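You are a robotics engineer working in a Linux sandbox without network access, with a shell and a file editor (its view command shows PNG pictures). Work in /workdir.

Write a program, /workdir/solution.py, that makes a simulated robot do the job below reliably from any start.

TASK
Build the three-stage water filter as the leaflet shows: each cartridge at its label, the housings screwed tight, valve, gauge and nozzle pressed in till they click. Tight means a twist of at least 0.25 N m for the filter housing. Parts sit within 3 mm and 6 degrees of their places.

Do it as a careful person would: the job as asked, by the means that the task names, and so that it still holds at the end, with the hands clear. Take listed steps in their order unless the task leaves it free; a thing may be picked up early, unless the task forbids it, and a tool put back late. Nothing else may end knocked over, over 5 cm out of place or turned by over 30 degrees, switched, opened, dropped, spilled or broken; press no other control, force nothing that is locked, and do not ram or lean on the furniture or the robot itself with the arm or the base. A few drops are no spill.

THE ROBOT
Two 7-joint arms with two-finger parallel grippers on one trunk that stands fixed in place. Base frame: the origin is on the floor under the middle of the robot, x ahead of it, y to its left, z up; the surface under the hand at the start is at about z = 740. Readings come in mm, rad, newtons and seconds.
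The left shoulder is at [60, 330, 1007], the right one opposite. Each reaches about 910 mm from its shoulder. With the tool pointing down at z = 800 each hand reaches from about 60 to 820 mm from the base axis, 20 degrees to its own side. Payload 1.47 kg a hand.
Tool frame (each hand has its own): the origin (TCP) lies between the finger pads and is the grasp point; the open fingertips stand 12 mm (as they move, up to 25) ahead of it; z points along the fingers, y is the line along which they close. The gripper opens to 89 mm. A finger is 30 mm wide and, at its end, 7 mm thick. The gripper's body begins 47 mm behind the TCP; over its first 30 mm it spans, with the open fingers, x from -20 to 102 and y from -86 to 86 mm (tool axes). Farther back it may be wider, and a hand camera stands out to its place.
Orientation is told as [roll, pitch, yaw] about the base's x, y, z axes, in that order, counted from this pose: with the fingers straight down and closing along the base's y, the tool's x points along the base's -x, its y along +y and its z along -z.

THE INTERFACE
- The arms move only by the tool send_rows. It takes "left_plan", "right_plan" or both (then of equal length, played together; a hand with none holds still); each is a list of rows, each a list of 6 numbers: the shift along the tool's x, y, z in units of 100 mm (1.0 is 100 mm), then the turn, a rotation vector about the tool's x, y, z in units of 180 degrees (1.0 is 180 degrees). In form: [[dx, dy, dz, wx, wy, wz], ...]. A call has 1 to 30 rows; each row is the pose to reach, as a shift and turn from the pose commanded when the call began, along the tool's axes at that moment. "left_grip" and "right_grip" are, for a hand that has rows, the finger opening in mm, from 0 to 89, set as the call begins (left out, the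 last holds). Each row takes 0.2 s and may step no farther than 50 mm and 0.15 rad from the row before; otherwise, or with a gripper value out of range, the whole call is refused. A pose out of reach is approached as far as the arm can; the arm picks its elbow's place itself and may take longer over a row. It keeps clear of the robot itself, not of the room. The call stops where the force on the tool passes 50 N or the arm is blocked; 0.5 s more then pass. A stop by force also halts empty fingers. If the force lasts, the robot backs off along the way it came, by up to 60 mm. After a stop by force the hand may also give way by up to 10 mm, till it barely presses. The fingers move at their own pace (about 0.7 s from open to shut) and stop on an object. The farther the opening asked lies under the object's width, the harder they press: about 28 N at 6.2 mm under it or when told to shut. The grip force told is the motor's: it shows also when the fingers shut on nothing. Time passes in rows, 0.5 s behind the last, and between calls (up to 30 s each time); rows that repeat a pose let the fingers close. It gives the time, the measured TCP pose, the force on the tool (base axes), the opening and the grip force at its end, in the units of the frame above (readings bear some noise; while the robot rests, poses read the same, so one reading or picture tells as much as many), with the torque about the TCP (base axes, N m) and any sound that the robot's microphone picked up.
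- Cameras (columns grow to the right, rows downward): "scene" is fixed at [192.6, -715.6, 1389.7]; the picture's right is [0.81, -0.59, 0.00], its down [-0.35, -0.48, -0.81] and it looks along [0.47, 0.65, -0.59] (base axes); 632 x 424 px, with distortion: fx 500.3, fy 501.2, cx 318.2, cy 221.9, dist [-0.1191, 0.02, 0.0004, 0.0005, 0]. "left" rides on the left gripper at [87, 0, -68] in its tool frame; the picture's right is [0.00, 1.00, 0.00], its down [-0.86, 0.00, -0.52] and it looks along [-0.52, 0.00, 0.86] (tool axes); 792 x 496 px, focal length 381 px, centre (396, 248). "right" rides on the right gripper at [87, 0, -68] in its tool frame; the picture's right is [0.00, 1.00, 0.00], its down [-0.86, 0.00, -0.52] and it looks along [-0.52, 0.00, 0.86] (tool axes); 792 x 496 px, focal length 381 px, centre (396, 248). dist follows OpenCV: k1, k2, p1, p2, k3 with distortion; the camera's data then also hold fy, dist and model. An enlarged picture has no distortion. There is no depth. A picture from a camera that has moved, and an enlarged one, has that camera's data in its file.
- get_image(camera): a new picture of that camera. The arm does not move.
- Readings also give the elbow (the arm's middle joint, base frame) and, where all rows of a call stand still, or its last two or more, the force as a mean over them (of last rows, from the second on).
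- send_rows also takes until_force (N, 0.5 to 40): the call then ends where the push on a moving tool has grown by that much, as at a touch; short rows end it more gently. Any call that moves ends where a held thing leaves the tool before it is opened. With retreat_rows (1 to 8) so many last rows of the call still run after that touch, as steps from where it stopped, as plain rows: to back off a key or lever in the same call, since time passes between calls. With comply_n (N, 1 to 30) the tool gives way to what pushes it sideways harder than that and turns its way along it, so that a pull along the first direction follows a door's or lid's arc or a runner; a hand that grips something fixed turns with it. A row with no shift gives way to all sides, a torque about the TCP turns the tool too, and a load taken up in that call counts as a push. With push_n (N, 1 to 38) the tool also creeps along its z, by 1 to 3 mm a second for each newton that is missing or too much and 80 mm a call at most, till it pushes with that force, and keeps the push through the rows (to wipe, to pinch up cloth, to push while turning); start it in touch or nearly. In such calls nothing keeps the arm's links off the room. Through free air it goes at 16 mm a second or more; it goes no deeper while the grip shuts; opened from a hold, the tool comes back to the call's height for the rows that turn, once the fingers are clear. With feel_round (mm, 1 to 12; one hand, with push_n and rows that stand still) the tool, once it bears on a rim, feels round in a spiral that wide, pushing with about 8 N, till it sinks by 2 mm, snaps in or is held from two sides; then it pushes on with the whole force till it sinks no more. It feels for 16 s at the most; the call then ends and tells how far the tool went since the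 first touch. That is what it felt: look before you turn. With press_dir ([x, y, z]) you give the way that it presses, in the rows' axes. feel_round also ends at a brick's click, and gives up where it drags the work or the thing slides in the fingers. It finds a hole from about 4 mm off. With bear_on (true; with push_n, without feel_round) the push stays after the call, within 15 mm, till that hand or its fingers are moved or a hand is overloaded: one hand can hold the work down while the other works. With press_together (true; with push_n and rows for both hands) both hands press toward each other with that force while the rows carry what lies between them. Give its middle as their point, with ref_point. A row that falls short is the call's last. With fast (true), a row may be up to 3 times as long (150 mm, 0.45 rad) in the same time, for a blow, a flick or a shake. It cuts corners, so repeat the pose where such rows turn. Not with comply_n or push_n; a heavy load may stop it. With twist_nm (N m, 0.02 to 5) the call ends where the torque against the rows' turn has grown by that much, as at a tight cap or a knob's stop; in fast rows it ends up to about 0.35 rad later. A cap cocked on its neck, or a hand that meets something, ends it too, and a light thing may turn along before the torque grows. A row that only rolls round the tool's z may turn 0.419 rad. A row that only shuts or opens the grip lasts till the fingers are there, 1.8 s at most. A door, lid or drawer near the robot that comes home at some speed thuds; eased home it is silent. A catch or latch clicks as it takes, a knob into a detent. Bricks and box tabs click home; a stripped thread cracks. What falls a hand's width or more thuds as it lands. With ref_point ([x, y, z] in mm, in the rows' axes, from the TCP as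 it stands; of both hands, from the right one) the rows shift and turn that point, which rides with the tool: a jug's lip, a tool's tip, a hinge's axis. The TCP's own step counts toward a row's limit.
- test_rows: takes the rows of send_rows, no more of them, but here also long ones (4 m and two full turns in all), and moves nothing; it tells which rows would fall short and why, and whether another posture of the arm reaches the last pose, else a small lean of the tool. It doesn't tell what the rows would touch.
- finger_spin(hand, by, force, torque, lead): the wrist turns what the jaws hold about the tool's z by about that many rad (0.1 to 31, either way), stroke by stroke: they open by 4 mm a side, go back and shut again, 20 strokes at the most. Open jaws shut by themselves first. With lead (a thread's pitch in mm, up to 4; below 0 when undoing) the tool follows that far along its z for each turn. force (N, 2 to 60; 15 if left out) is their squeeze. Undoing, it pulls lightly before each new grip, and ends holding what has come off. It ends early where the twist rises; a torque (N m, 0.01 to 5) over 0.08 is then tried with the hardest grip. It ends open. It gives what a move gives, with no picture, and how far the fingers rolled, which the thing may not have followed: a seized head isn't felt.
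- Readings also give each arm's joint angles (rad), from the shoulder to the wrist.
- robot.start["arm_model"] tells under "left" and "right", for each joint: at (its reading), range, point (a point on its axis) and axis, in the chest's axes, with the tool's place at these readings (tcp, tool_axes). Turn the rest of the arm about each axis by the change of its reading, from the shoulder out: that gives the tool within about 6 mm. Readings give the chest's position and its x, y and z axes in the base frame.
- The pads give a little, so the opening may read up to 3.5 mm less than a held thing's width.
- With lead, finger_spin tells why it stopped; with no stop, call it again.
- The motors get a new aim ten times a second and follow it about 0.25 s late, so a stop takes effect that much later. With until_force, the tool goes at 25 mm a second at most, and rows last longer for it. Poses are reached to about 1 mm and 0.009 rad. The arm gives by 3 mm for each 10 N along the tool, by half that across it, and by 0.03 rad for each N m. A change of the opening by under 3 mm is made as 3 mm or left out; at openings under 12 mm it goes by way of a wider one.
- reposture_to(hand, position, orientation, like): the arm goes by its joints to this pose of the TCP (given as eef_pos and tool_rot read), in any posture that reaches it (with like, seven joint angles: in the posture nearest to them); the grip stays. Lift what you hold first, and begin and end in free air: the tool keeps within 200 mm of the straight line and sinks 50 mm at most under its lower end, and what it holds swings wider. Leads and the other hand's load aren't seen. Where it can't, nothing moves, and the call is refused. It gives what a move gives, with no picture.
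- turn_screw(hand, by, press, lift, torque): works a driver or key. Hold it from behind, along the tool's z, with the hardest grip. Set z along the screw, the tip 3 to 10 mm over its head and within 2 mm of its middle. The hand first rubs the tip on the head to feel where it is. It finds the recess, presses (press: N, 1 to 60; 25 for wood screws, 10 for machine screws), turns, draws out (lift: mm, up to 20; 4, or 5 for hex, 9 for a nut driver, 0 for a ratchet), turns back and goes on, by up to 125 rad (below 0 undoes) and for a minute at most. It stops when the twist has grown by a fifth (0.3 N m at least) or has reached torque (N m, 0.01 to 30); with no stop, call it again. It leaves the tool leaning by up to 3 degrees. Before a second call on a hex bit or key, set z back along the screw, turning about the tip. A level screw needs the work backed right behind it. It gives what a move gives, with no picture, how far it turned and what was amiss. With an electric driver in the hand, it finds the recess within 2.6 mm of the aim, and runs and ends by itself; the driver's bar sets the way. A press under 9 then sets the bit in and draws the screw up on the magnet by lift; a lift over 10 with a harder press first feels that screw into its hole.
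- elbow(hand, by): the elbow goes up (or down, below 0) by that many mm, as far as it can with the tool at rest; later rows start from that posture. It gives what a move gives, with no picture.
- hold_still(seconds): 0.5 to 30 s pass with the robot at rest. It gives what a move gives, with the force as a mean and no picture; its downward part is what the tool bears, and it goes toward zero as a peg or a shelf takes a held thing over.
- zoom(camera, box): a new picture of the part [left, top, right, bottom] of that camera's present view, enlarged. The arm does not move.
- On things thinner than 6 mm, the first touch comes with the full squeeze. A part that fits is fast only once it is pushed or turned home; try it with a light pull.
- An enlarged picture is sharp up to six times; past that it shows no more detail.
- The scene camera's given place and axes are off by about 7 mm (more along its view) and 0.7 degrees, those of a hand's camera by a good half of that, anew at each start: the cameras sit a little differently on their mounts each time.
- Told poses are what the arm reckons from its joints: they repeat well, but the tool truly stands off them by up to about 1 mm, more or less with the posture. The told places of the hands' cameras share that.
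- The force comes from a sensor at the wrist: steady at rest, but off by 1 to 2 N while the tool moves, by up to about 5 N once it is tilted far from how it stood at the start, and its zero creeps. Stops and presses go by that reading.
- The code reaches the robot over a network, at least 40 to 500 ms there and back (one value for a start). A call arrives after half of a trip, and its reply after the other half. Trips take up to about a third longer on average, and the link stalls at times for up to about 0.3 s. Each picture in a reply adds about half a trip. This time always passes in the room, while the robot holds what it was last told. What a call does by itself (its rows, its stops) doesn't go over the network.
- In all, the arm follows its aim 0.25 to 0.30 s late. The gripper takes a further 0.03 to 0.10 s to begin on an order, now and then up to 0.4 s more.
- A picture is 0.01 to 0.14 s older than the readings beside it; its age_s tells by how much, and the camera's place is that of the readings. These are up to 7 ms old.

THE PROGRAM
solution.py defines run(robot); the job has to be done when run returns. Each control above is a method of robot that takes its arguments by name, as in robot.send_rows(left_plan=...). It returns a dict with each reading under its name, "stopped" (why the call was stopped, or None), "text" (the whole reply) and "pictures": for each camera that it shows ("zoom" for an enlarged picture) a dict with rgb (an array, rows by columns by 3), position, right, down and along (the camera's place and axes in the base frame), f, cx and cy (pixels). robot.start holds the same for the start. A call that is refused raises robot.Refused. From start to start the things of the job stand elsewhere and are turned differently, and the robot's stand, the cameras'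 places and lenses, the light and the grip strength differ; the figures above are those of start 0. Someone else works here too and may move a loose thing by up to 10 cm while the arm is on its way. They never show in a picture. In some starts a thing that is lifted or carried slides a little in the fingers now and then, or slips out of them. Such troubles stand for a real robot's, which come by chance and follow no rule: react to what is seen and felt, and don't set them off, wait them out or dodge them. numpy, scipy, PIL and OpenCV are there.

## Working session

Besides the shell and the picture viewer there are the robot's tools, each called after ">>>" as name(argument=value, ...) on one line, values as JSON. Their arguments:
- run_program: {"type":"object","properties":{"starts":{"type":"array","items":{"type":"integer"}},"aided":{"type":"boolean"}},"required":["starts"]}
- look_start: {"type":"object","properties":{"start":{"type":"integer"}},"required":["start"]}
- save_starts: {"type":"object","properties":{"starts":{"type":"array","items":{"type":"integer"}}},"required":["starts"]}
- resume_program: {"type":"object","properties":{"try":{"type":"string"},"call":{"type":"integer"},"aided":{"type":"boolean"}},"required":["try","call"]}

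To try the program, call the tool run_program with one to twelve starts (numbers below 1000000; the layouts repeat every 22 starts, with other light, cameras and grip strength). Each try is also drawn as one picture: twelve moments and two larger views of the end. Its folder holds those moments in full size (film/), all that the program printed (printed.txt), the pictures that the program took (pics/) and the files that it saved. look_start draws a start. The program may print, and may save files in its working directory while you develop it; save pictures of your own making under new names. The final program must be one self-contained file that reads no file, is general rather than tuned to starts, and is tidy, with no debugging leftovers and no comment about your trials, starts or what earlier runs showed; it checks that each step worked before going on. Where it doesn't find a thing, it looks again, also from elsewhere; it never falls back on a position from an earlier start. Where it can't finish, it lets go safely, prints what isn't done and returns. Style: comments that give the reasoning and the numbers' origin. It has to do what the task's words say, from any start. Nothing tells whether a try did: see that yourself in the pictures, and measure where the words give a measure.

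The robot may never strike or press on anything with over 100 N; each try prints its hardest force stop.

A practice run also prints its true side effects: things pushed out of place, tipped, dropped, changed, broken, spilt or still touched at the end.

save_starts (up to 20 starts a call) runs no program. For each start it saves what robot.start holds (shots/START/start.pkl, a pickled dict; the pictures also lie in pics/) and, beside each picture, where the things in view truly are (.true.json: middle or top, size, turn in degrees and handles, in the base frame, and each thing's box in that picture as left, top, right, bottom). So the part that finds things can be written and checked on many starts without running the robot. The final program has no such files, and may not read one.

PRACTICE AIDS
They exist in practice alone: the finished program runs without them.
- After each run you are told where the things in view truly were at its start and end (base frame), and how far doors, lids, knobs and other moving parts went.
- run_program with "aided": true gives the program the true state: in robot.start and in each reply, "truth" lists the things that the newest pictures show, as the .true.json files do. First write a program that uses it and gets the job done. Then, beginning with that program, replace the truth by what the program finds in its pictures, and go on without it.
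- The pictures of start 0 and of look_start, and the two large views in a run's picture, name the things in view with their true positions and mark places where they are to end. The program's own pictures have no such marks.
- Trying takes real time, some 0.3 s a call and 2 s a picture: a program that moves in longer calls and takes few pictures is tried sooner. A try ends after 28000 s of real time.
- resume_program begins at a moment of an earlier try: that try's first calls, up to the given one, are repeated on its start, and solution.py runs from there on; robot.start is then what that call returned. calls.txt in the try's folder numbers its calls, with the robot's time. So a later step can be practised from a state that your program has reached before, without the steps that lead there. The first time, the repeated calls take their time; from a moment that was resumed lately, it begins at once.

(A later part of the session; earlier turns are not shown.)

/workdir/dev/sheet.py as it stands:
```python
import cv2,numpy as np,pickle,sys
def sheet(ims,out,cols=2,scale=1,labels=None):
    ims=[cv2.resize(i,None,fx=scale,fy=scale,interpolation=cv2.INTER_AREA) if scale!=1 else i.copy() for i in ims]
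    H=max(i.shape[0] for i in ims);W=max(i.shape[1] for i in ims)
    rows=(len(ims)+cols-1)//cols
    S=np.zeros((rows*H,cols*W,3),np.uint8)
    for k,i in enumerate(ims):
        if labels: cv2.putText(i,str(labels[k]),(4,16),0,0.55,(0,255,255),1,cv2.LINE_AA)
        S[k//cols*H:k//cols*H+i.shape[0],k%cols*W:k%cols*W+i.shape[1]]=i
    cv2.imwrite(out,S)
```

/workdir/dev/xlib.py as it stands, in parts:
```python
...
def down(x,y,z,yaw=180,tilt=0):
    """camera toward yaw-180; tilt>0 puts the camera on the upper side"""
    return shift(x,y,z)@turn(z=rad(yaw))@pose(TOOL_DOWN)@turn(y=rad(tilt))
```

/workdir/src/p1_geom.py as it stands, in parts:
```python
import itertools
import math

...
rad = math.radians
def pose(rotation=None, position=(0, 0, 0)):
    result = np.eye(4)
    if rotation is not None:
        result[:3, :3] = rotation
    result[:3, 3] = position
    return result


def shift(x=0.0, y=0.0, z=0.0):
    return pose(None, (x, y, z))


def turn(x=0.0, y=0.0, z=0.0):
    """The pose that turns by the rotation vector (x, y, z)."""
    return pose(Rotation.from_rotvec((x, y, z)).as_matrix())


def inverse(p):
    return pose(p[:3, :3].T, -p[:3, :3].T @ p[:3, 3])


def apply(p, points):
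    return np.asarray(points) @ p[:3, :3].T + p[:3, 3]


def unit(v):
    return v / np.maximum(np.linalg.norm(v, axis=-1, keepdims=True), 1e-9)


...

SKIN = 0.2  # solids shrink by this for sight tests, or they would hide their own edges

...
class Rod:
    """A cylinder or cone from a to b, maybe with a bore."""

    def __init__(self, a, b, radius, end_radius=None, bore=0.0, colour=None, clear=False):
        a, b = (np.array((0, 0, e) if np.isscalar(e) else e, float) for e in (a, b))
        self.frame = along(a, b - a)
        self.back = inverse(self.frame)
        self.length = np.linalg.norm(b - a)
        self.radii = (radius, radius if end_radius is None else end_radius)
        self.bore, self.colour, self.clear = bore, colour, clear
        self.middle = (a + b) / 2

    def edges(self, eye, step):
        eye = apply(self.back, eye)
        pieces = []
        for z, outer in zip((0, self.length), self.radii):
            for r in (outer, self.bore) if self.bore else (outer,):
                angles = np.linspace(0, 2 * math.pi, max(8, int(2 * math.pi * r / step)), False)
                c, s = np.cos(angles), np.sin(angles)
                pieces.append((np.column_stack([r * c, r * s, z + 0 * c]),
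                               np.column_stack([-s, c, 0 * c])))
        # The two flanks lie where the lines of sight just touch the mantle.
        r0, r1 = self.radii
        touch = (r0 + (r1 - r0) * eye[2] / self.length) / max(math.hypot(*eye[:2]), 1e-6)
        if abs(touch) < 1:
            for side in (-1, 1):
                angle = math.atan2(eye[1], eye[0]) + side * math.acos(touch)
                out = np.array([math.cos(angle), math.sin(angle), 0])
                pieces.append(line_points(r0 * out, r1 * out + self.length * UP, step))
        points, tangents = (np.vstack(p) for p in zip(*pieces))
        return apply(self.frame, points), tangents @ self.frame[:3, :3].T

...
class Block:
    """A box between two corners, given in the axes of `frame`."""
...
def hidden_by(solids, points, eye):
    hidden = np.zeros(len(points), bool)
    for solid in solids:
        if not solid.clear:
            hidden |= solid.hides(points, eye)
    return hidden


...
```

>>> run_program(starts=[12,13,14,15,16,17,18,19,20,21], aided=true)

```text
start 12: the program ran to its end; ended at 72 s after 52 calls; force stops 0; side effects: none; picture: runs/031_start12/film.png
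truly, at the start (base frame, mm): seal ring middle [571.0, -203.0, 760.0], turned -87.0 degrees; core tube middle [638.0, -314.0, 790.0], turned -122.0 degrees; sediment cartridge middle [620.0, 351.0, 776.0], turned -174.0 degrees; seal ring middle [661.0, -198.0, 760.0], turned -87.0 degrees; core tube middle [680.0, -340.0, 790.0], turned -122.0 degrees; carbon cartridge middle [765.0, 366.0, 776.0], turned 66.0 degrees; seal ring middle [751.0, -193.0, 760.0], turned -87.0 degrees; core tube middle [723.0, -367.0, 790.0], turned -122.0 degrees; resin cartridge middle [477.0, 353.0, 776.0], turned 114.0 degrees; filter housing middle [410.0, 467.0, 767.0], turned 66.0 degrees; filter housing middle [583.0, 492.0, 767.0], turned 6.0 degrees; filter housing middle [779.0, 490.0, 767.0], turned -64.0 degrees; inlet valve middle [778.0, 125.0, 748.0], turned 124.0 degrees; pressure gauge middle [722.0, -43.0, 762.0], turned 17.0 degrees; outlet nozzle middle [848.0, -121.0, 789.0], turned -70.0 degrees; seal holder middle [661.0, -198.0, 750.0], turned -87.0 degrees
truly, at the end (base frame, mm): seal ring middle [571.0, -203.0, 760.0], turned -87.0 degrees; core tube middle [638.0, -314.0, 790.0], turned -122.0 degrees; sediment cartridge middle [620.0, 351.0, 776.0], turned -174.0 degrees; seal ring middle [661.0, -198.0, 760.0], turned -87.0 degrees; core tube middle [680.0, -340.0, 790.0], turned -122.0 degrees; carbon cartridge middle [765.0, 366.0, 776.0], turned 66.0 degrees; seal ring middle [751.0, -193.0, 760.0], turned -87.0 degrees; core tube middle [723.0, -367.0, 790.0], turned -122.0 degrees; resin cartridge middle [477.0, 353.0, 776.0], turned 114.0 degrees; filter housing middle [410.0, 467.0, 767.0], turned 66.0 degrees; filter housing middle [583.0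, 492.0, 767.0], turned 6.0 degrees; filter housing middle [779.0, 490.0, 767.0], turned -64.0 degrees; inlet valve middle [778.0, 125.0, 748.0], turned 124.0 degrees; pressure gauge middle [722.0, -43.0, 762.0], turned 17.0 degrees; outlet nozzle middle [848.0, -121.0, 789.0], turned -70.0 degrees
manifold [648.  67.]
joints differ calib [-0.1   0.    0.11 -0.    0.    0.01 -0.01]
skip right calib [[ 0.59  1.13  0.    0.4  -0.    1.59 -0.81]]
skip right calib [[ 0.5   1.14  0.    0.4  -0.    1.56  0.5 ]]

start 13: the program ran to its end; ended at 90 s after 52 calls; force stops 0; side effects: none; picture: runs/031_start13/film.png
truly, at the start (base frame, mm): seal ring middle [530.0, -218.0, 760.0], turned -83.0 degrees; core tube middle [523.0, -326.0, 790.0], turned -98.0 degrees; sediment cartridge middle [706.0, 375.0, 776.0], turned 60.0 degrees; seal ring middle [620.0, -207.0, 760.0], turned -83.0 degrees; core tube middle [572.0, -332.0, 790.0], turned -98.0 degrees; carbon cartridge middle [745.0, 246.0, 776.0], turned -4.0 degrees; seal ring middle [709.0, -196.0, 760.0], turned -83.0 degrees; core tube middle [622.0, -339.0, 790.0], turned -98.0 degrees; resin cartridge middle [588.0, 289.0, 776.0], turned -78.0 degrees; filter housing middle [564.0, 441.0, 767.0], turned 160.0 degrees; filter housing middle [672.0, 485.0, 767.0], turned -154.0 degrees; filter housing middle [768.0, 504.0, 767.0], turned 50.0 degrees; inlet valve middle [736.0, 39.0, 749.0], turned 5.0 degrees; pressure gauge middle [723.0, -55.0, 762.0], turned -41.0 degrees; outlet nozzle middle [888.0, -46.0, 747.0], turned 42.0 degrees; tube block middle [572.0, -332.0, 755.0], turned -98.0 degrees
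truly, at the end (base frame, mm): seal ring middle [530.0, -218.0, 760.0], turned -83.0 degrees; core tube middle [523.0, -326.0, 790.0], turned -98.0 degrees; sediment cartridge middle [706.0, 375.0, 776.0], turned 60.0 degrees; seal ring middle [620.0, -207.0, 760.0], turned -83.0 degrees; core tube middle [572.0, -332.0, 790.0], turned -98.0 degrees; carbon cartridge middle [745.0, 246.0, 776.0], turned -4.0 degrees; seal ring middle [709.0, -196.0, 760.0], turned -83.0 degrees; core tube middle [622.0, -339.0, 790.0], turned -98.0 degrees; resin cartridge middle [588.0, 289.0, 776.0], turned -78.0 degrees; filter housing middle [564.0, 441.0, 767.0], turned 160.0 degrees; filter housing middle [672.0, 485.0, 767.0], turned -154.0 degrees; filter housing middle [768.0, 504.0, 767.0], turned 50.0 degrees; inlet valve middle [736.0, 39.0, 749.0], turned 5.0 degrees; pressure gauge middle [723.0, -55.0, 762.0], turned -41.0 degrees; outlet nozzle middle [888.0, -46.0, 747.0], turned 42.0 degrees
manifold [651.  70.]
skip right calib [[ 0.59  1.14 -0.    0.4   0.    1.58 -0.81]]
skip right calib [[ 0.5   1.14 -0.    0.4   0.    1.56  0.5 ]]

start 14: the program ran to its end; ended at 80 s after 55 calls; force stops 0; side effects: none; picture: runs/031_start14/film.png
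truly, at the start (base frame, mm): seal ring middle [538.0, -254.0, 760.0], turned -90.0 degrees; core tube middle [632.0, -356.0, 790.0], turned -103.0 degrees; sediment cartridge middle [726.0, 295.0, 776.0], turned 58.0 degrees; seal ring middle [628.0, -254.0, 760.0], turned -90.0 degrees; core tube middle [680.0, -367.0, 790.0], turned -103.0 degrees; carbon cartridge middle [718.0, 229.0, 776.0], turned 14.0 degrees; seal ring middle [718.0, -255.0, 760.0], turned -90.0 degrees; core tube middle [729.0, -379.0, 790.0], turned -103.0 degrees; resin cartridge middle [505.0, 157.0, 776.0], turned 58.0 degrees; filter housing middle [372.0, 428.0, 767.0], turned 121.0 degrees; filter housing middle [636.0, 464.0, 767.0], turned 161.0 degrees; filter housing middle [768.0, 417.0, 767.0], turned 131.0 degrees; inlet valve middle [766.0, 78.0, 748.0], turned -82.0 degrees; pressure gauge middle [729.0, -121.0, 762.0], turned -20.0 degrees; outlet nozzle middle [904.0, -99.0, 747.0], turned 91.0 degrees; seal holder middle [628.0, -254.0, 750.0], turned -90.0 degrees
truly, at the end (base frame, mm): seal ring middle [538.0, -254.0, 760.0], turned -90.0 degrees; core tube middle [632.0, -356.0, 790.0], turned -103.0 degrees; sediment cartridge middle [726.0, 295.0, 776.0], turned 58.0 degrees; core tube middle [680.0, -367.0, 790.0], turned -103.0 degrees; carbon cartridge middle [718.0, 229.0, 776.0], turned 14.0 degrees; seal ring middle [718.0, -255.0, 760.0], turned -90.0 degrees; core tube middle [729.0, -379.0, 790.0], turned -103.0 degrees; resin cartridge middle [505.0, 157.0, 776.0], turned 58.0 degrees; filter housing middle [372.0, 428.0, 767.0], turned 121.0 degrees; filter housing middle [636.0, 464.0, 767.0], turned 161.0 degrees; filter housing middle [768.0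, 417.0, 767.0], turned 131.0 degrees; inlet valve middle [766.0, 78.0, 748.0], turned -82.0 degrees; pressure gauge middle [729.0, -121.0, 762.0], turned -20.0 degrees; outlet nozzle middle [904.0, -99.0, 747.0], turned 91.0 degrees
manifold [647.  19.]
skip right calib [[ 0.44  1.13  0.    0.4  -0.    1.61  0.44]]

start 15: the program ran to its end; ended at 81 s after 52 calls; force stops 0; side effects: none; picture: runs/031_start15/film.png
truly, at the start (base frame, mm): seal ring middle [579.0, -333.0, 760.0], turned -89.0 degrees; core tube middle [489.0, -407.0, 790.0], turned -97.0 degrees; sediment cartridge middle [612.0, 243.0, 776.0], turned 69.0 degrees; seal ring middle [669.0, -331.0, 760.0], turned -89.0 degrees; core tube middle [539.0, -413.0, 790.0], turned -97.0 degrees; carbon cartridge middle [748.0, 189.0, 776.0], turned -26.0 degrees; seal ring middle [759.0, -329.0, 760.0], turned -89.0 degrees; core tube middle [589.0, -419.0, 790.0], turned -97.0 degrees; resin cartridge middle [531.0, 176.0, 776.0], turned -17.0 degrees; filter housing middle [445.0, 272.0, 767.0], turned -76.0 degrees; filter housing middle [608.0, 360.0, 767.0], turned 90.0 degrees; filter housing middle [754.0, 279.0, 767.0], turned -144.0 degrees; inlet valve middle [719.0, -59.0, 748.0], turned 162.0 degrees; pressure gauge middle [727.0, -216.0, 759.0], turned 92.0 degrees; outlet nozzle middle [714.0, -250.0, 747.0], turned 77.0 degrees; tube block middle [539.0, -413.0, 755.0], turned -97.0 degrees
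truly, at the end (base frame, mm): seal ring middle [579.0, -333.0, 760.0], turned -89.0 degrees; core tube middle [489.0, -407.0, 790.0], turned -97.0 degrees; sediment cartridge middle [612.0, 243.0, 776.0], turned 69.0 degrees; seal ring middle [669.0, -331.0, 760.0], turned -89.0 degrees; core tube middle [539.0, -413.0, 790.0], turned -97.0 degrees; carbon cartridge middle [748.0, 189.0, 776.0], turned -26.0 degrees; seal ring middle [759.0, -329.0, 760.0], turned -89.0 degrees; core tube middle [589.0, -419.0, 790.0], turned -97.0 degrees; resin cartridge middle [531.0, 176.0, 776.0], turned -17.0 degrees; filter housing middle [445.0, 272.0, 767.0], turned -76.0 degrees; filter housing middle [608.0, 360.0, 767.0], turned 90.0 degrees; filter housing middle [754.0, 279.0, 767.0], turned -144.0 degrees; inlet valve middle [719.0, -59.0, 748.0], turned 162.0 degrees; pressure gauge middle [727.0, -216.0, 759.0], turned 92.0 degrees; outlet nozzle middle [714.0, -250.0, 747.0], turned 77.0 degrees
manifold [648. -40.]
skip left calib [[ 0.46  1.13  0.    0.4  -0.    1.59  0.46]]
skip left calib [[ 0.56  1.12  0.    0.4  -0.    1.61 -0.84]]
joints differ calib [-0.12 -0.    0.12 -0.   -0.    0.01 -0.01]

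start 16: the program ran to its end; ended at 79 s after 52 calls; force stops 0; side effects: none; picture: runs/031_start16/film.png
truly, at the start (base frame, mm): seal ring middle [570.0, -299.0, 760.0], turned -91.0 degrees; core tube middle [558.0, -411.0, 790.0], turned -120.0 degrees; sediment cartridge middle [698.0, 251.0, 776.0], turned 28.0 degrees; seal ring middle [660.0, -300.0, 760.0], turned -91.0 degrees; core tube middle [602.0, -436.0, 790.0], turned -120.0 degrees; carbon cartridge middle [775.0, 192.0, 776.0], turned 85.0 degrees; seal ring middle [750.0, -301.0, 760.0], turned -91.0 degrees; core tube middle [645.0, -462.0, 790.0], turned -120.0 degrees; resin cartridge middle [466.0, 157.0, 776.0], turned 127.0 degrees; filter housing middle [520.0, 338.0, 767.0], turned 129.0 degrees; filter housing middle [520.0, 458.0, 767.0], turned -44.0 degrees; filter housing middle [665.0, 363.0, 767.0], turned 176.0 degrees; inlet valve middle [757.0, -24.0, 748.0], turned 69.0 degrees; pressure gauge middle [778.0, -157.0, 770.0], turned -89.0 degrees; outlet nozzle middle [740.0, -170.0, 747.0], turned -15.0 degrees
truly, at the end (base frame, mm): seal ring middle [570.0, -299.0, 760.0], turned -91.0 degrees; core tube middle [558.0, -411.0, 790.0], turned -120.0 degrees; sediment cartridge middle [698.0, 251.0, 776.0], turned 28.0 degrees; seal ring middle [660.0, -300.0, 760.0], turned -91.0 degrees; core tube middle [602.0, -436.0, 790.0], turned -120.0 degrees; carbon cartridge middle [775.0, 192.0, 776.0], turned 85.0 degrees; seal ring middle [750.0, -301.0, 760.0], turned -91.0 degrees; core tube middle [645.0, -462.0, 790.0], turned -120.0 degrees; resin cartridge middle [466.0, 157.0, 776.0], turned 127.0 degrees; filter housing middle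 [520.0, 338.0, 767.0], turned 129.0 degrees; filter housing middle [520.0, 458.0, 767.0], turned -44.0 degrees; filter housing middle [665.0, 363.0, 767.0], turned 176.0 degrees; inlet valve middle [757.0, -24.0, 748.0], turned 69.0 degrees; pressure gauge middle [778.0, -157.0, 770.0], turned -89.0 degrees; outlet nozzle middle [740.0, -170.0, 747.0], turned -15.0 degrees
manifold [645. -32.]
skip left calib [[ 0.45  1.13  0.    0.4  -0.    1.6   0.45]]
skip left calib [[ 0.55  0.99 -0.    0.64 -0.    1.51 -0.85]]
joints differ calib [-0.12 -0.    0.12 -0.   -0.02  0.01  0.01]

start 17: the program ran to its end; ended at 77 s after 52 calls; force stops 0; side effects: none; picture: runs/031_start17/film.png
truly, at the start (base frame, mm): seal ring middle [561.0, -300.0, 760.0], turned -94.0 degrees; core tube middle [588.0, -418.0, 790.0], turned -80.0 degrees; sediment cartridge middle [434.0, 227.0, 776.0], turned -114.0 degrees; seal ring middle [651.0, -306.0, 760.0], turned -94.0 degrees; core tube middle [637.0, -410.0, 790.0], turned -80.0 degrees; carbon cartridge middle [703.0, 221.0, 776.0], turned -28.0 degrees; seal ring middle [741.0, -312.0, 760.0], turned -94.0 degrees; core tube middle [686.0, -401.0, 790.0], turned -80.0 degrees; resin cartridge middle [467.0, 147.0, 776.0], turned -173.0 degrees; filter housing middle [541.0, 351.0, 767.0], turned 126.0 degrees; filter housing middle [652.0, 350.0, 767.0], turned -35.0 degrees; filter housing middle [750.0, 355.0, 787.0], turned -90.0 degrees; inlet valve middle [880.0, -77.0, 748.0], turned -108.0 degrees; pressure gauge middle [724.0, -152.0, 762.0], turned -14.0 degrees; outlet nozzle middle [886.0, -230.0, 747.0], turned -119.0 degrees; seal holder middle [651.0, -306.0, 750.0], turned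 -94.0 degrees
truly, at the end (base frame, mm): seal ring middle [561.0, -300.0, 760.0], turned -94.0 degrees; core tube middle [588.0, -418.0, 790.0], turned -80.0 degrees; sediment cartridge middle [434.0, 227.0, 776.0], turned -114.0 degrees; seal ring middle [651.0, -306.0, 760.0], turned -94.0 degrees; core tube middle [637.0, -410.0, 790.0], turned -80.0 degrees; carbon cartridge middle [703.0, 221.0, 776.0], turned -28.0 degrees; seal ring middle [741.0, -312.0, 760.0], turned -94.0 degrees; core tube middle [686.0, -401.0, 790.0], turned -80.0 degrees; resin cartridge middle [467.0, 147.0, 776.0], turned -173.0 degrees; filter housing middle [541.0, 351.0, 767.0], turned 126.0 degrees; filter housing middle [652.0, 350.0, 767.0], turned -35.0 degrees; filter housing middle [750.0, 355.0, 787.0], turned -90.0 degrees; inlet valve middle [880.0, -77.0, 748.0], turned -108.0 degrees; pressure gauge middle [724.0, -152.0, 762.0], turned -14.0 degrees; outlet nozzle middle [886.0, -230.0, 747.0], turned -119.0 degrees
manifold [648. -35.]
skip left calib [[ 0.46  1.13  0.    0.4  -0.    1.59  0.46]]
skip left calib [[ 0.55  1.06 -0.    0.52 -0.    1.56 -0.85]]

start 18: the program ran to its end; ended at 92 s after 52 calls; force stops 0; side effects: none; picture: runs/031_start18/film.png
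truly, at the start (base frame, mm): seal ring middle [604.0, -201.0, 760.0], turned -103.0 degrees; core tube middle [707.0, -361.0, 790.0], turned -75.0 degrees; sediment cartridge middle [694.0, 343.0, 776.0], turned -8.0 degrees; seal ring middle [692.0, -221.0, 760.0], turned -103.0 degrees; core tube middle [755.0, -348.0, 790.0], turned -75.0 degrees; carbon cartridge middle [767.0, 244.0, 776.0], turned -63.0 degrees; seal ring middle [780.0, -240.0, 760.0], turned -103.0 degrees; core tube middle [804.0, -334.0, 790.0], turned -75.0 degrees; resin cartridge middle [450.0, 204.0, 776.0], turned 16.0 degrees; filter housing middle [446.0, 369.0, 767.0], turned 74.0 degrees; filter housing middle [638.0, 448.0, 767.0], turned 29.0 degrees; filter housing middle [749.0, 481.0, 767.0], turned 95.0 degrees; inlet valve middle [724.0, -40.0, 748.0], turned -17.0 degrees; pressure gauge middle [854.0, -2.0, 762.0], turned -24.0 degrees; outlet nozzle middle [777.0, -120.0, 789.0], turned -90.0 degrees; fitting block middle [777.0, -45.0, 751.0], turned -180.0 degrees
truly, at the end (base frame, mm): seal ring middle [604.0, -201.0, 760.0], turned -103.0 degrees; core tube middle [707.0, -361.0, 790.0], turned -75.0 degrees; sediment cartridge middle [694.0, 343.0, 776.0], turned -8.0 degrees; seal ring middle [692.0, -221.0, 760.0], turned -103.0 degrees; core tube middle [755.0, -348.0, 790.0], turned -75.0 degrees; carbon cartridge middle [767.0, 244.0, 776.0], turned -63.0 degrees; seal ring middle [780.0, -240.0, 760.0], turned -103.0 degrees; core tube middle [804.0, -334.0, 790.0], turned -75.0 degrees; resin cartridge middle [450.0, 204.0, 776.0], turned 16.0 degrees; filter housing middle [446.0, 369.0, 767.0], turned 74.0 degrees; filter housing middle [638.0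, 448.0, 767.0], turned 29.0 degrees; filter housing middle [749.0, 481.0, 767.0], turned 95.0 degrees; inlet valve middle [724.0, -40.0, 748.0], turned -17.0 degrees; pressure gauge middle [854.0, -2.0, 762.0], turned -24.0 degrees; outlet nozzle middle [777.0, -120.0, 789.0], turned -90.0 degrees
manifold [648.  65.]
skip right calib [[ 0.59  1.14  0.    0.4  -0.    1.59 -0.81]]
skip right calib [[ 0.49  1.14  0.    0.4  -0.    1.57  0.49]]

start 19: the program ran to its end; ended at 74 s after 52 calls; force stops 0; side effects: none; picture: runs/031_start19/film.png
truly, at the start (base frame, mm): seal ring middle [570.0, -320.0, 760.0], turned -90.0 degrees; core tube middle [476.0, -402.0, 790.0], turned -110.0 degrees; sediment cartridge middle [776.0, 251.0, 776.0], turned 173.0 degrees; seal ring middle [660.0, -320.0, 760.0], turned -90.0 degrees; core tube middle [523.0, -420.0, 790.0], turned -110.0 degrees; carbon cartridge middle [707.0, 311.0, 776.0], turned 81.0 degrees; seal ring middle [750.0, -320.0, 760.0], turned -90.0 degrees; core tube middle [570.0, -437.0, 790.0], turned -110.0 degrees; resin cartridge middle [424.0, 158.0, 776.0], turned -135.0 degrees; filter housing middle [503.0, 420.0, 767.0], turned 91.0 degrees; filter housing middle [629.0, 442.0, 767.0], turned 18.0 degrees; filter housing middle [763.0, 434.0, 767.0], turned 54.0 degrees; inlet valve middle [753.0, -10.0, 748.0], turned -103.0 degrees; pressure gauge middle [837.0, -142.0, 762.0], turned 156.0 degrees; outlet nozzle middle [771.0, -251.0, 747.0], turned 66.0 degrees; tube block middle [523.0, -420.0, 755.0], turned -110.0 degrees
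truly, at the end (base frame, mm): seal ring middle [570.0, -320.0, 760.0], turned -90.0 degrees; core tube middle [476.0, -402.0, 790.0], turned -110.0 degrees; sediment cartridge middle [776.0, 251.0, 776.0], turned 173.0 degrees; seal ring middle [660.0, -320.0, 760.0], turned -90.0 degrees; core tube middle [523.0, -420.0, 790.0], turned -110.0 degrees; carbon cartridge middle [707.0, 311.0, 776.0], turned 81.0 degrees; seal ring middle [750.0, -320.0, 760.0], turned -90.0 degrees; core tube middle [570.0, -437.0, 790.0], turned -110.0 degrees; resin cartridge middle [424.0, 158.0, 776.0], turned -135.0 degrees; filter housing middle [503.0, 420.0, 767.0], turned 91.0 degrees; filter housing middle [629.0, 442.0, 767.0], turned 18.0 degrees; filter housing middle [763.0, 434.0, 767.0], turned 54.0 degrees; inlet valve middle [753.0, -10.0, 748.0], turned -103.0 degrees; pressure gauge middle [837.0, -142.0, 762.0], turned 156.0 degrees; outlet nozzle middle [771.0, -251.0, 747.0], turned 66.0 degrees
manifold [644. -36.]
skip left calib [[ 0.46  1.13  0.    0.4  -0.    1.6   0.46]]
skip left calib [[ 0.55  1.01 -0.    0.6   0.    1.53 -0.84]]

start 20: the program ran to its end; ended at 69 s after 52 calls; force stops 0; side effects: none; picture: runs/031_start20/film.png
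truly, at the start (base frame, mm): seal ring middle [492.0, -217.0, 760.0], turned -91.0 degrees; core tube middle [661.0, -331.0, 790.0], turned -94.0 degrees; sediment cartridge middle [752.0, 259.0, 776.0], turned -34.0 degrees; seal ring middle [582.0, -219.0, 760.0], turned -91.0 degrees; core tube middle [710.0, -335.0, 790.0], turned -94.0 degrees; carbon cartridge middle [749.0, 354.0, 776.0], turned -75.0 degrees; seal ring middle [672.0, -221.0, 760.0], turned -91.0 degrees; core tube middle [760.0, -338.0, 790.0], turned -94.0 degrees; resin cartridge middle [416.0, 293.0, 776.0], turned -132.0 degrees; filter housing middle [605.0, 591.0, 767.0], turned -168.0 degrees; filter housing middle [654.0, 428.0, 767.0], turned -52.0 degrees; filter housing middle [728.0, 539.0, 767.0], turned -168.0 degrees; inlet valve middle [739.0, 147.0, 748.0], turned 14.0 degrees; pressure gauge middle [864.0, 61.0, 762.0], turned 163.0 degrees; outlet nozzle middle [735.0, -95.0, 747.0], turned -20.0 degrees; seal holder middle [582.0, -219.0, 750.0], turned -91.0 degrees
truly, at the end (base frame, mm): core tube middle [661.0, -331.0, 790.0], turned -94.0 degrees; sediment cartridge middle [752.0, 259.0, 776.0], turned -34.0 degrees; seal ring middle [582.0, -219.0, 760.0], turned -91.0 degrees; core tube middle [710.0, -335.0, 790.0], turned -94.0 degrees; carbon cartridge middle [749.0, 354.0, 776.0], turned -75.0 degrees; core tube middle [760.0, -338.0, 790.0], turned -94.0 degrees; resin cartridge middle [416.0, 293.0, 776.0], turned -132.0 degrees; filter housing middle [605.0, 591.0, 767.0], turned -168.0 degrees; filter housing middle [654.0, 428.0, 767.0], turned -52.0 degrees; filter housing middle [728.0, 539.0, 767.0], turned -168.0 degrees; inlet valve middle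 [739.0, 147.0, 748.0], turned 14.0 degrees; pressure gauge middle [864.0, 61.0, 762.0], turned 163.0 degrees; outlet nozzle middle [735.0, -95.0, 747.0], turned -20.0 degrees
manifold [650.  65.]
skip right calib [[ 0.58  1.13  0.    0.4  -0.    1.58 -0.81]]
skip right calib [[ 0.49  1.14  0.    0.4  -0.    1.56  0.49]]

start 21: the program ran to its end; ended at 77 s after 52 calls; force stops 0; side effects: none; picture: runs/031_start21/film.png
truly, at the start (base frame, mm): seal ring middle [495.0, -272.0, 760.0], turned -113.0 degrees; core tube middle [598.0, -454.0, 790.0], turned -77.0 degrees; sediment cartridge middle [712.0, 245.0, 776.0], turned -2.0 degrees; seal ring middle [578.0, -308.0, 760.0], turned -113.0 degrees; core tube middle [647.0, -443.0, 790.0], turned -77.0 degrees; carbon cartridge middle [742.0, 181.0, 776.0], turned -168.0 degrees; seal ring middle [660.0, -343.0, 760.0], turned -113.0 degrees; core tube middle [695.0, -432.0, 790.0], turned -77.0 degrees; resin cartridge middle [558.0, 206.0, 776.0], turned 95.0 degrees; filter housing middle [451.0, 427.0, 767.0], turned 177.0 degrees; filter housing middle [706.0, 338.0, 767.0], turned 37.0 degrees; filter housing middle [804.0, 449.0, 767.0], turned 112.0 degrees; inlet valve middle [744.0, 1.0, 748.0], turned 152.0 degrees; pressure gauge middle [880.0, -151.0, 762.0], turned -164.0 degrees; outlet nozzle middle [782.0, -239.0, 747.0], turned 87.0 degrees; seal holder middle [578.0, -308.0, 750.0], turned -113.0 degrees
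truly, at the end (base frame, mm): seal ring middle [495.0, -272.0, 760.0], turned -113.0 degrees; core tube middle [598.0, -454.0, 790.0], turned -77.0 degrees; sediment cartridge middle [712.0, 245.0, 776.0], turned -2.0 degrees; seal ring middle [578.0, -308.0, 760.0], turned -113.0 degrees; core tube middle [647.0, -443.0, 790.0], turned -77.0 degrees; carbon cartridge middle [742.0, 181.0, 776.0], turned -168.0 degrees; seal ring middle [660.0, -343.0, 760.0], turned -113.0 degrees; core tube middle [695.0, -432.0, 790.0], turned -77.0 degrees; resin cartridge middle [558.0, 206.0, 776.0], turned 95.0 degrees; filter housing middle [451.0, 427.0, 767.0], turned 177.0 degrees; filter housing middle [706.0, 338.0, 767.0], turned 37.0 degrees; filter housing middle [804.0, 449.0, 767.0], turned 112.0 degrees; inlet valve middle [744.0, 1.0, 748.0], turned 152.0 degrees; pressure gauge middle [880.0, -151.0, 762.0], turned -164.0 degrees; outlet nozzle middle [782.0, -239.0, 747.0], turned 87.0 degrees
manifold [648. -32.]
skip left calib [[ 0.45  1.13 -0.    0.4   0.    1.59  0.45]]
skip left calib [[ 0.55  1.03 -0.    0.57 -0.    1.54 -0.85]]
joints differ calib [-0.13 -0.    0.14 -0.   -0.02  0.02  0.02]
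```

```bash
cd /workdir && mkdir -p data && for d in runs/029_* runs/030_* runs/031_*; do n=${d##*start}; cp $d/log.pkl data/s$n.pkl; done; python3 - <<'EOF'
import sys; sys.path.insert(0,'dev')
from sheet import *
L=pickle.load(open('runs/006_start0/log.pkl','rb'))
sel=[L[i] for i in (20,21,23,24,25,15)]
sheet([np.ascontiguousarray(l[2]['rgb'][...,::-1]) for l in sel],'v/a.png',cols=3,scale=.8)
EOF
```

```text
(no output)
```

View /workdir/v/a.png

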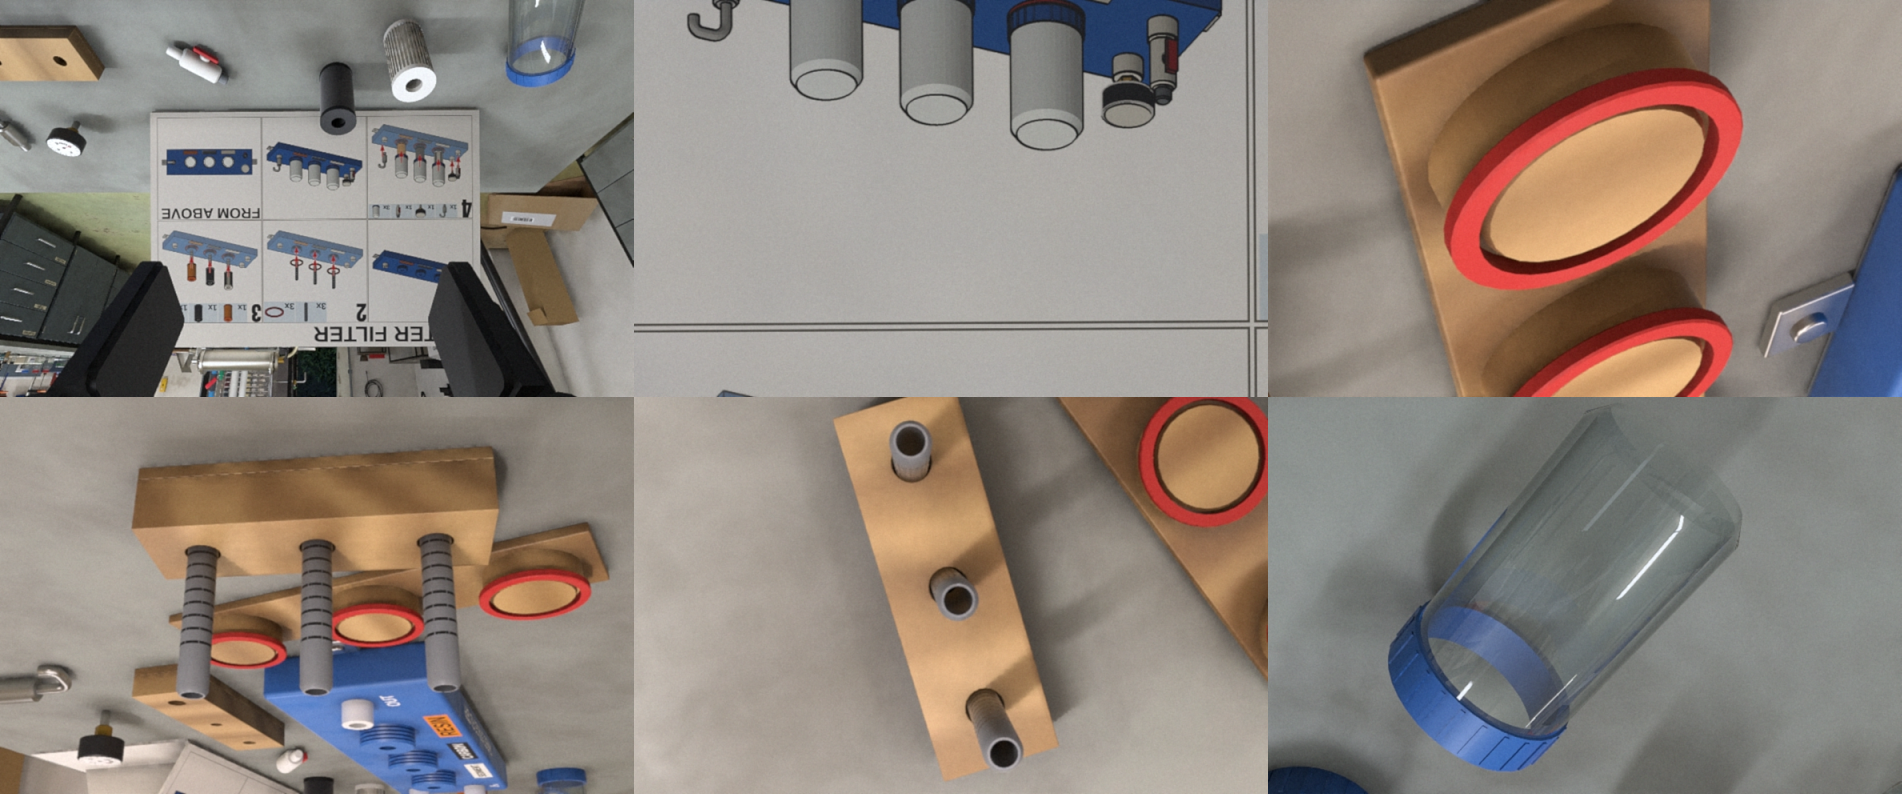

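```bash
cd /workdir && cat > src/p2_models.py <<'EOF'

# ---------------------------------------------------------------------------
# The things of the job, with sizes measured in calibrated pictures. A part's z
# axis points up once it is fitted, and its origin is then its lowest point.
# ---------------------------------------------------------------------------

TABLE = 740.0


class Kind:
    """The shape of a thing, and the ways in which it can rest on a level top.

    `telling` are the colours by which it is looked for. A rest is a pose on the plane
    z = 0 and the turn about the vertical after which it looks the same (0: any turn).
    `holds` are the heights on its axis at which it may be gripped, the best first.
    """

    def __init__(self, name, solids, telling, rests, holds=(), marks=None):
        self.name, self.solids, self.rests, self.holds = name, solids, rests, holds
        extent = np.vstack([s.skin(3) for s in solids])
        self.low, self.high = extent.min(0), extent.max(0)
        self.middle = (self.low + self.high) / 2
        self.radius = np.linalg.norm(extent - self.middle, axis=1).max() + 2
        skins = [s.skin(np.clip(self.radius / 12, 2.5, 10)) for s in solids]
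        self.skin = np.vstack(skins)
        self.colours = np.concatenate([[s.colour or ""] * len(p) for s, p in zip(solids, skins)])
        self.marks = marks or {colour: self.skin[self.colours == colour] for colour in telling}


class Thing:
    """One thing of some kind, where it is believed to be."""

    def __init__(self, kind, where):
        self.kind, self.pose = kind, where
        self.fitted = False

    @property
    def middle(self):
        return apply(self.pose, self.kind.middle)

    @property
    def skin(self):
        return apply(self.pose, self.kind.skin)

    def hides(self, points, eye):
        rays = unit(points - eye)
        if not (np.linalg.norm(np.cross(rays, self.middle - eye), axis=1) < self.kind.radius).any():
            return np.zeros(len(points), bool)
        back = inverse(self.pose)
        return hidden_by(self.kind.solids, apply(back, points), apply(back, eye))

    def distance(self, points):
        local = apply(inverse(self.pose), points)
        return np.min([s.distance(local) for s in self.kind.solids], axis=0)


def standing(period=0.0, height=0.0):
    return shift(z=height), period


def lying(radius, centre, roll=0.0, period=2 * math.pi):
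    """On its side; at roll 0 the thing's x axis points down."""
    return shift(z=radius) @ turn(y=math.pi / 2) @ turn(z=roll) @ shift(z=-centre), period


def peg(x, y, low, high, radius, **options):
    return Rod((x, y, low), (x, y, high), radius, **options)


# The manifold's x axis runs from IN to OUT, and its labels lie toward -y.
DECK, BOSS_TOP, PORT_TOP = 30.0, 44.0, 46.0
BOSSES = (-88.0, 0.0, 88.0)
VALVE_PORT, GAUGE_PORT, NOZZLE_PORT = (-168.0, -28.0), (-168.0, 32.0), (168.0, 0.0)
LABELS = [Block((x - 33, -54, DECK), (x + 33, -36, DECK)) for x in BOSSES]
MANIFOLD = Kind(
    "manifold",
    [Block((-198, -59, 0), (198, 59, DECK), "blue"), *LABELS,
     *(peg(x, 0, DECK, BOSS_TOP, 21.7, bore=6.8, colour="blue") for x in BOSSES),
     *(peg(x, y, DECK, PORT_TOP, 11, bore=bore, colour="white")
       for (x, y), bore in ((VALVE_PORT, 5.2), (GAUGE_PORT, 4.2), (NOZZLE_PORT, 6.2))),
     *(Block((end * 198, -14, 0), (end * 222, 14, 3)) for end in (-1, 1))],
    ("blue", "white"), [standing(2 * math.pi)])

# The leaflet leans back by 30 degrees over its foot plate. It is told by its six blue drawings.
BOARD = shift(y=-93, z=4) @ turn(x=rad(60))
DRAWINGS = [(-131, 42), (0, 59), (134, 64), (-127, 199), (0, 170), (140, 170)]
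LEAFLET = Kind(
    "leaflet", [Block((-210, 0, -3), (210, 300, 0), frame=BOARD), Block((-210, -93, 0), (210, 96, 4))],
    (), [standing(2 * math.pi)],
    marks={"blue": apply(BOARD, [(x + dx, y, 0) for x, y in DRAWINGS for dx in (-35, 0, 35)])})

# The holder and the two blocks lie along their z axes, so that they are gripped like rods.
POSTS, POST_TOP, PEG_TOP, PEG_RADIUS = (-90.0, 0.0, 90.0), 18.0, 21.0, 21.0
HOLDER = Kind(
    "seal holder",
    [Block((-125, -30, 0), (125, 30, 6), "wood"),
     *(peg(x, 0, 6, POST_TOP, 25.5, colour="wood") for x in POSTS),
     *(peg(x, 0, POST_TOP, PEG_TOP, PEG_RADIUS, colour="wood") for x in POSTS)],
    ("wood",), [standing(math.pi)])
TUBE_BLOCK = Kind(
    "tube block", [Block((-15, -24, -74), (15, 24, 74), "wood")],
    ("wood",), [lying(15, 0, period=math.pi)], holds=(0, -25, 25, -55, 55))
FITTING_BLOCK = Kind(
    "fitting block", [Block((-11, -24, -89), (11, 24, 89), "wood")],
    ("wood",), [lying(11, 0, period=math.pi)], holds=(0, -30, 30, -55, 55, -75, 75))

RING_BORE, RING_RADIUS, RING_HEIGHT = 23.1, 28.0, 4.0
RING = Kind("seal ring", [Rod(0, RING_HEIGHT, RING_RADIUS, bore=RING_BORE, colour="red")],
            ("red",), [standing(height=POST_TOP), standing(), standing(height=DECK)])
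TUBE = Kind("core tube", [Rod(0, 88, 6.5, bore=5, colour="dark")],
            ("dark",), [standing(height=6), lying(6.5, 44, period=math.pi)], holds=(78, 64, 44))
CARTRIDGES = {
    colour: Kind(name, [Rod(0, 72, 19, bore=7.3, colour=colour)],
                 (colour,), [standing(), lying(19, 36, period=math.pi)], holds=(58, 46, 34))
    for colour, name in (("white", "sediment cartridge"), ("dark", "carbon cartridge"),
                         ("orange", "resin cartridge"))}
HOUSING = Kind(
    "filter housing",
    [Rod(0, 14, 27, bore=22.7, colour="blue"), Rod(14, 87, 25.7, clear=True), Rod(87, 94, 25.7, 21, clear=True)],
    ("blue",), [lying(27, 47), standing(), (shift(z=94) @ turn(x=math.pi), 0.0)], holds=(62, 48, 74, 34))

# The fittings' stems go 14 mm into a port or into the block, whose holes end 8 mm over the table.
STEM, IN_BLOCK = 14.0, 8.0
VALVE = Kind(
    "inlet valve",
    [Rod(0, STEM, 5, colour="white"), Rod(STEM, 54, 9.5, colour="white"), Rod(54, 64, 6),
     Rod((9, 0, 34), (12.7, 0, 34), 5), Block((12.7, -3.5, 21), (16.9, 3.5, 47), "red")],
    ("white", "red"),
    [*(lying(9.5, 34, rad(roll)) for roll in (72, -72, 130, -130, 180)), standing(2 * math.pi, IN_BLOCK)],
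    holds=(38, 46, 30, 20))
GAUGE = Kind(
    "pressure gauge",
    [Rod(0, STEM, 3.9), Rod(STEM, 26, 7), Rod(26, 43.6, 19, colour="dark"), Rod(43.6, 44, 17.3, colour="white")],
    ("dark", "white"),
    [standing(), standing(height=IN_BLOCK), lying(19, 35), (shift(z=44) @ turn(x=math.pi), 0.0)],
    holds=(42, 36))
SPOUT = [(0, 0, 48), (0, 0, 68), (3.3, 0, 74), (10, 0, 77), (19, 0, 77), (24.5, 0, 74.5), (26, 0, 70), (26, 0, 64.5)]
NOZZLE = Kind(
    "outlet nozzle",
    [Rod(0, STEM, 6, colour="chrome"), Rod(STEM, 48, 9.5, colour="chrome"),
     *(Rod(a, b, 4, colour="chrome", bent=True) for a, b in zip(SPOUT, SPOUT[1:]))],
    ("chrome",),
    [lying(9.5, 34, rad(78)), lying(9.5, 34, rad(-78)), standing(2 * math.pi, IN_BLOCK)],
    holds=(33, 40, 26, 18))


# ---------------------------------------------------------------------------
# The hand, in the tool frame. Each finger rides on a 55 mm parallel link, so its
# tip moves ahead as it closes.
# ---------------------------------------------------------------------------

WIDEST = 89.0
PAD = 15.0  # half the width of a finger
CAMERA = shift(86.5, 0, -67.7) @ turn(y=-rad(31.2))  # z is its line of sight


def link_angle(opening):
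    return math.asin((35.5 - (WIDEST - opening) / 2) / 55)


def fingertip(opening):
    """How far the fingertips stand ahead of the TCP."""
    return 55 * math.cos(link_angle(opening)) - 30


@functools.lru_cache(None)
def fingers(opening):
    tip, swing = fingertip(opening), link_angle(WIDEST) - link_angle(opening)
    elbow = np.array([35, -91]) + np.array([46, 17]) * math.cos(swing) + np.array([-17, 46]) * math.sin(swing)
    solids = []
    for side in (-1, 1):
        pad, joint = side * opening / 2, (0, side * elbow[0], elbow[1])
        knuckle, link = (pad + side * 11, tip - 46), (0, pad + side * 26, tip - 61)
        solids += [Block((-PAD - 1, pad, tip - 44), (PAD + 1, pad + side * 7, tip)),
                   Block((-12, pad + side * 7, tip - 40), (12, pad + side * 13, tip - 11)),
                   Rod((-14, *knuckle), (14, *knuckle), 8), Rod((0, *knuckle), link, 9),
                   Rod(link, joint, 7), Rod(joint, (0, side * 35, -91), 7)]
    return solids


PALM = [Block((-25, -52, -95), (25, 52, -48)), Block((-36, -50, -150), (36, 50, -95)),
        Block((-58, -15, -125), (-33, 15, -86)), Rod(-270, -150, 42),
        Rod((35, 0, -128), (85, 0, -95), 8), Block((-14, -14, -26), (14, 14, 0), frame=CAMERA)]
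EOF
python3 - <<'EOF'
import re
s=open('/workdir/src/p1_geom.py').read()
s=s.replace("import itertools\n","import functools\nimport itertools\n")
s=s.replace('''    """A cylinder or cone from a to b, maybe with a bore."""

    def __init__(self, a, b, radius, end_radius=None, bore=0.0, colour=None, clear=False):''','''    """A cylinder or cone from a to b, maybe with a bore. A piece of a bent pipe shows no rims."""

    def __init__(self, a, b, radius, end_radius=None, bore=0.0, colour=None, clear=False, bent=False):''')
s=s.replace("self.bore, self.colour, self.clear = bore, colour, clear","self.bore, self.colour, self.clear, self.bent = bore, colour, clear, bent")
s=s.replace("""        pieces = []
        for z, outer in zip((0, self.length), self.radii):""","""        pieces = [NO_EDGE]
        for z, outer in () if self.bent else zip((0, self.length), self.radii):""")
s=s.replace("SKIN = 0.2  #","NO_EDGE = np.zeros((0, 3)), np.zeros((0, 3))\nSKIN = 0.2  #")
open('/workdir/src/p1_geom.py','w').write(s)
EOF
cat > dev/lib.py <<'EOF'
import sys,pickle,time,glob,os
sys.path.insert(0,'/workdir/dev')
from sheet import sheet
PARTS=sorted(glob.glob('/workdir/src/p*.py'))
exec(compile(''.join(open(p).read() for p in PARTS),'/workdir/v/all.py','exec')); open('/workdir/v/all.py','w').write(''.join(open(p).read() for p in PARTS))
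np.set_printoptions(precision=2,suppress=True,linewidth=170)
def load(n):
    L=pickle.load(open(f'/workdir/data/s{n}.pkl','rb')); T={}
    for l in L:
        for t in l[4] or []: T[(t['name'],tuple(t['centre']))]=t
    return L[:-1],L[-1][3],list(T.values())
EOF
python3 - <<'EOF'
exec(open('/workdir/dev/lib.py').read())
# colour statistics from the truth
S={}
for n in range(22):
    L,st,T=load(n)
    for tag,h,p,r,_ in L:
        im=p['rgb'].astype(float); F=pose(np.column_stack([p['right'],p['down'],p['along']]),p['position'])
        def px(P):
            l=apply(inverse(F),np.array(P,float).reshape(-1,3)); uv=(l[:,:2]/l[:,2:]*p['f']+(395.5,247.5)).round().astype(int)
            ok=(uv[:,0]>0)&(uv[:,0]<792)&(uv[:,1]>0)&(uv[:,1]<320); return im[uv[ok,1],uv[ok,0]]
        g=px([(x,y,740) for x in range(280,1000,15) for y in (range(-500,500,15) if n!=8 else range(-880,280,15))])
        if len(g)<300: continue
        g=np.median(g,0); S.setdefault('grey',[]).append(g); S.setdefault(('g',n,h),[]).append(g)
        for t in T:
            c=np.array(t['centre'])
            if 'cartr' in t['name']: P=[c+(13*math.cos(a),13*math.sin(a),36) for a in range(6)]; k=t['name']; P2=[c+(0,0,z) for z in(-20,-10,0)]
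            elif t['name']=='core tube': P=[c+(0,0,z) for z in(-5,10,25)]; k='tube'; P2=None
            elif 'block' in t['name']: P=[c+(x,y,t['size'][2]/2) for x in(-14,14) for y in(-14,14)]; k=t['name']; P2=None
            elif 'ring' in t['name']: P=[c+(25.5*math.cos(a),25.5*math.sin(a),2) for a in range(6)]; k='ring'; P2=[c+(5,5,1),c-(5,5,-1)]
            elif 'valve' in t['name']: P=[c]; k='valve'; P2=None
            else: continue
            for kk,PP in((k,P),(k+'2',P2)):
                if PP is not None:
                    v=px(PP)
                    if len(v): S.setdefault(kk,[]).append(np.median(v,0)/g)
        b=im[:320].reshape(-1,3)/g; b=b[b[:,2]>1.5*b[:,0]]
        if len(b)>5000: S.setdefault('blue',[]).extend(b[::500])
for k,v in S.items():
    v=np.array(v)
    if k=='grey': print(k,np.percentile(v,[2,50,98],axis=0).round().tolist())
    elif k[0]=='g':
        if k[1]<3: print(k,v.round().astype(int).tolist())
    else:
        s=v.sum(1); f=np.c_[s/3,(v[:,0]-v[:,1])/s,(v[:,2]-v[:,1])/s]
        print(k.ljust(20),*[n+str(np.percentile(f[:,i],[5,25,50,75,95]).round(2)) for i,n in enumerate(('Y','r-g','b-g'))])
EOF
```

```text
grey [[86.0, 100.0, 102.0], [138.0, 138.0, 130.0], [181.0, 179.0, 167.0]]
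('g', 0, 'left') [[130, 133, 132], [127, 129, 127], [142, 145, 142], [128, 133, 133], [139, 145, 153], [141, 145, 147]]
sediment cartridge2  Y[0.46 0.65 0.9  1.05 1.62] r-g[-0.    0.01  0.01  0.02  0.08] b-g[-0.06 -0.03 -0.02 -0.01  0.02]
resin cartridge      Y[0.68 0.89 0.96 1.06 1.26] r-g[0.07 0.16 0.25 0.28 0.3 ] b-g[-0.2  -0.17 -0.15 -0.09 -0.05]
resin cartridge2     Y[0.2  0.5  0.72 0.83 0.99] r-g[0.19 0.2  0.21 0.25 0.49] b-g[-0.22 -0.21 -0.2  -0.18 -0.13]
blue                 Y[0.45 0.81 0.93 1.02 1.18] r-g[-0.13 -0.11 -0.1  -0.08 -0.05] b-g[0.11 0.14 0.17 0.19 0.23]
sediment cartridge   Y[0.91 1.34 1.57 1.68 1.78] r-g[-0.02  0.    0.01  0.01  0.05] b-g[-0.03 -0.01  0.01  0.02  0.03]
carbon cartridge     Y[0.28 0.39 0.53 0.67 1.03] r-g[-0.    0.    0.01  0.01  0.02] b-g[-0.03 -0.    0.01  0.02  0.02]
carbon cartridge2    Y[0.17 0.31 0.36 0.4  0.57] r-g[nan nan nan nan nan] b-g[nan nan nan nan nan]
ring                 Y[0.41 0.67 0.77 0.92 1.17] r-g[0.06 0.16 0.28 0.35 0.43] b-g[-0.09 -0.06 -0.03 -0.02 -0.  ]
valve                Y[0.86 1.37 1.59 1.75 1.92] r-g[-0.01  0.    0.01  0.01  0.07] b-g[-0.04 -0.01  0.    0.02  0.03]
fitting block        Y[0.87 1.02 1.12 1.2  1.45] r-g[0.04 0.07 0.08 0.08 0.13] b-g[-0.12 -0.1  -0.09 -0.07 -0.03]
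('g', 0, 'right') [[140, 130, 122], [141, 134, 125], [149, 141, 130], [126, 119, 117], [122, 118, 124], [122, 118, 113], [86, 94, 108], [127, 121, 117]]
ring2                Y[0.82 1.02 1.11 1.26 1.46] r-g[0.06 0.06 0.07 0.08 0.14] b-g[-0.12 -0.09 -0.08 -0.07 -0.05]
tube                 Y[0.43 0.49 0.59 0.74 1.05] r-g[-0.01 -0.    0.01  0.02  0.06] b-g[-0.05 -0.02  0.    0.02  0.03]
tube block           Y[0.71 0.92 1.03 1.12 1.3 ] r-g[0.05 0.06 0.07 0.07 0.08] b-g[-0.09 -0.08 -0.07 -0.06 -0.04]
('g', 1, 'left') [[140, 150, 145], [137, 143, 137], [179, 187, 174], [141, 149, 146], [126, 136, 138], [150, 159, 154], [102, 127, 142], [137, 143, 139]]
('g', 1, 'right') [[136, 134, 121], [126, 127, 117], [132, 131, 122], [114, 114, 109], [116, 118, 122], [117, 117, 113]]
('g', 2, 'left') [[122, 126, 117], [142, 146, 137], [139, 143, 134], [128, 134, 125], [136, 143, 142]]
('g', 2, 'right') [[111, 112, 107], [131, 133, 124], [141, 143, 131], [109, 111, 108], [112, 116, 123], [118, 122, 118], [70, 90, 106], [122, 125, 123]]<stdin>:34: RuntimeWarning: invalid value encountered in divide
```

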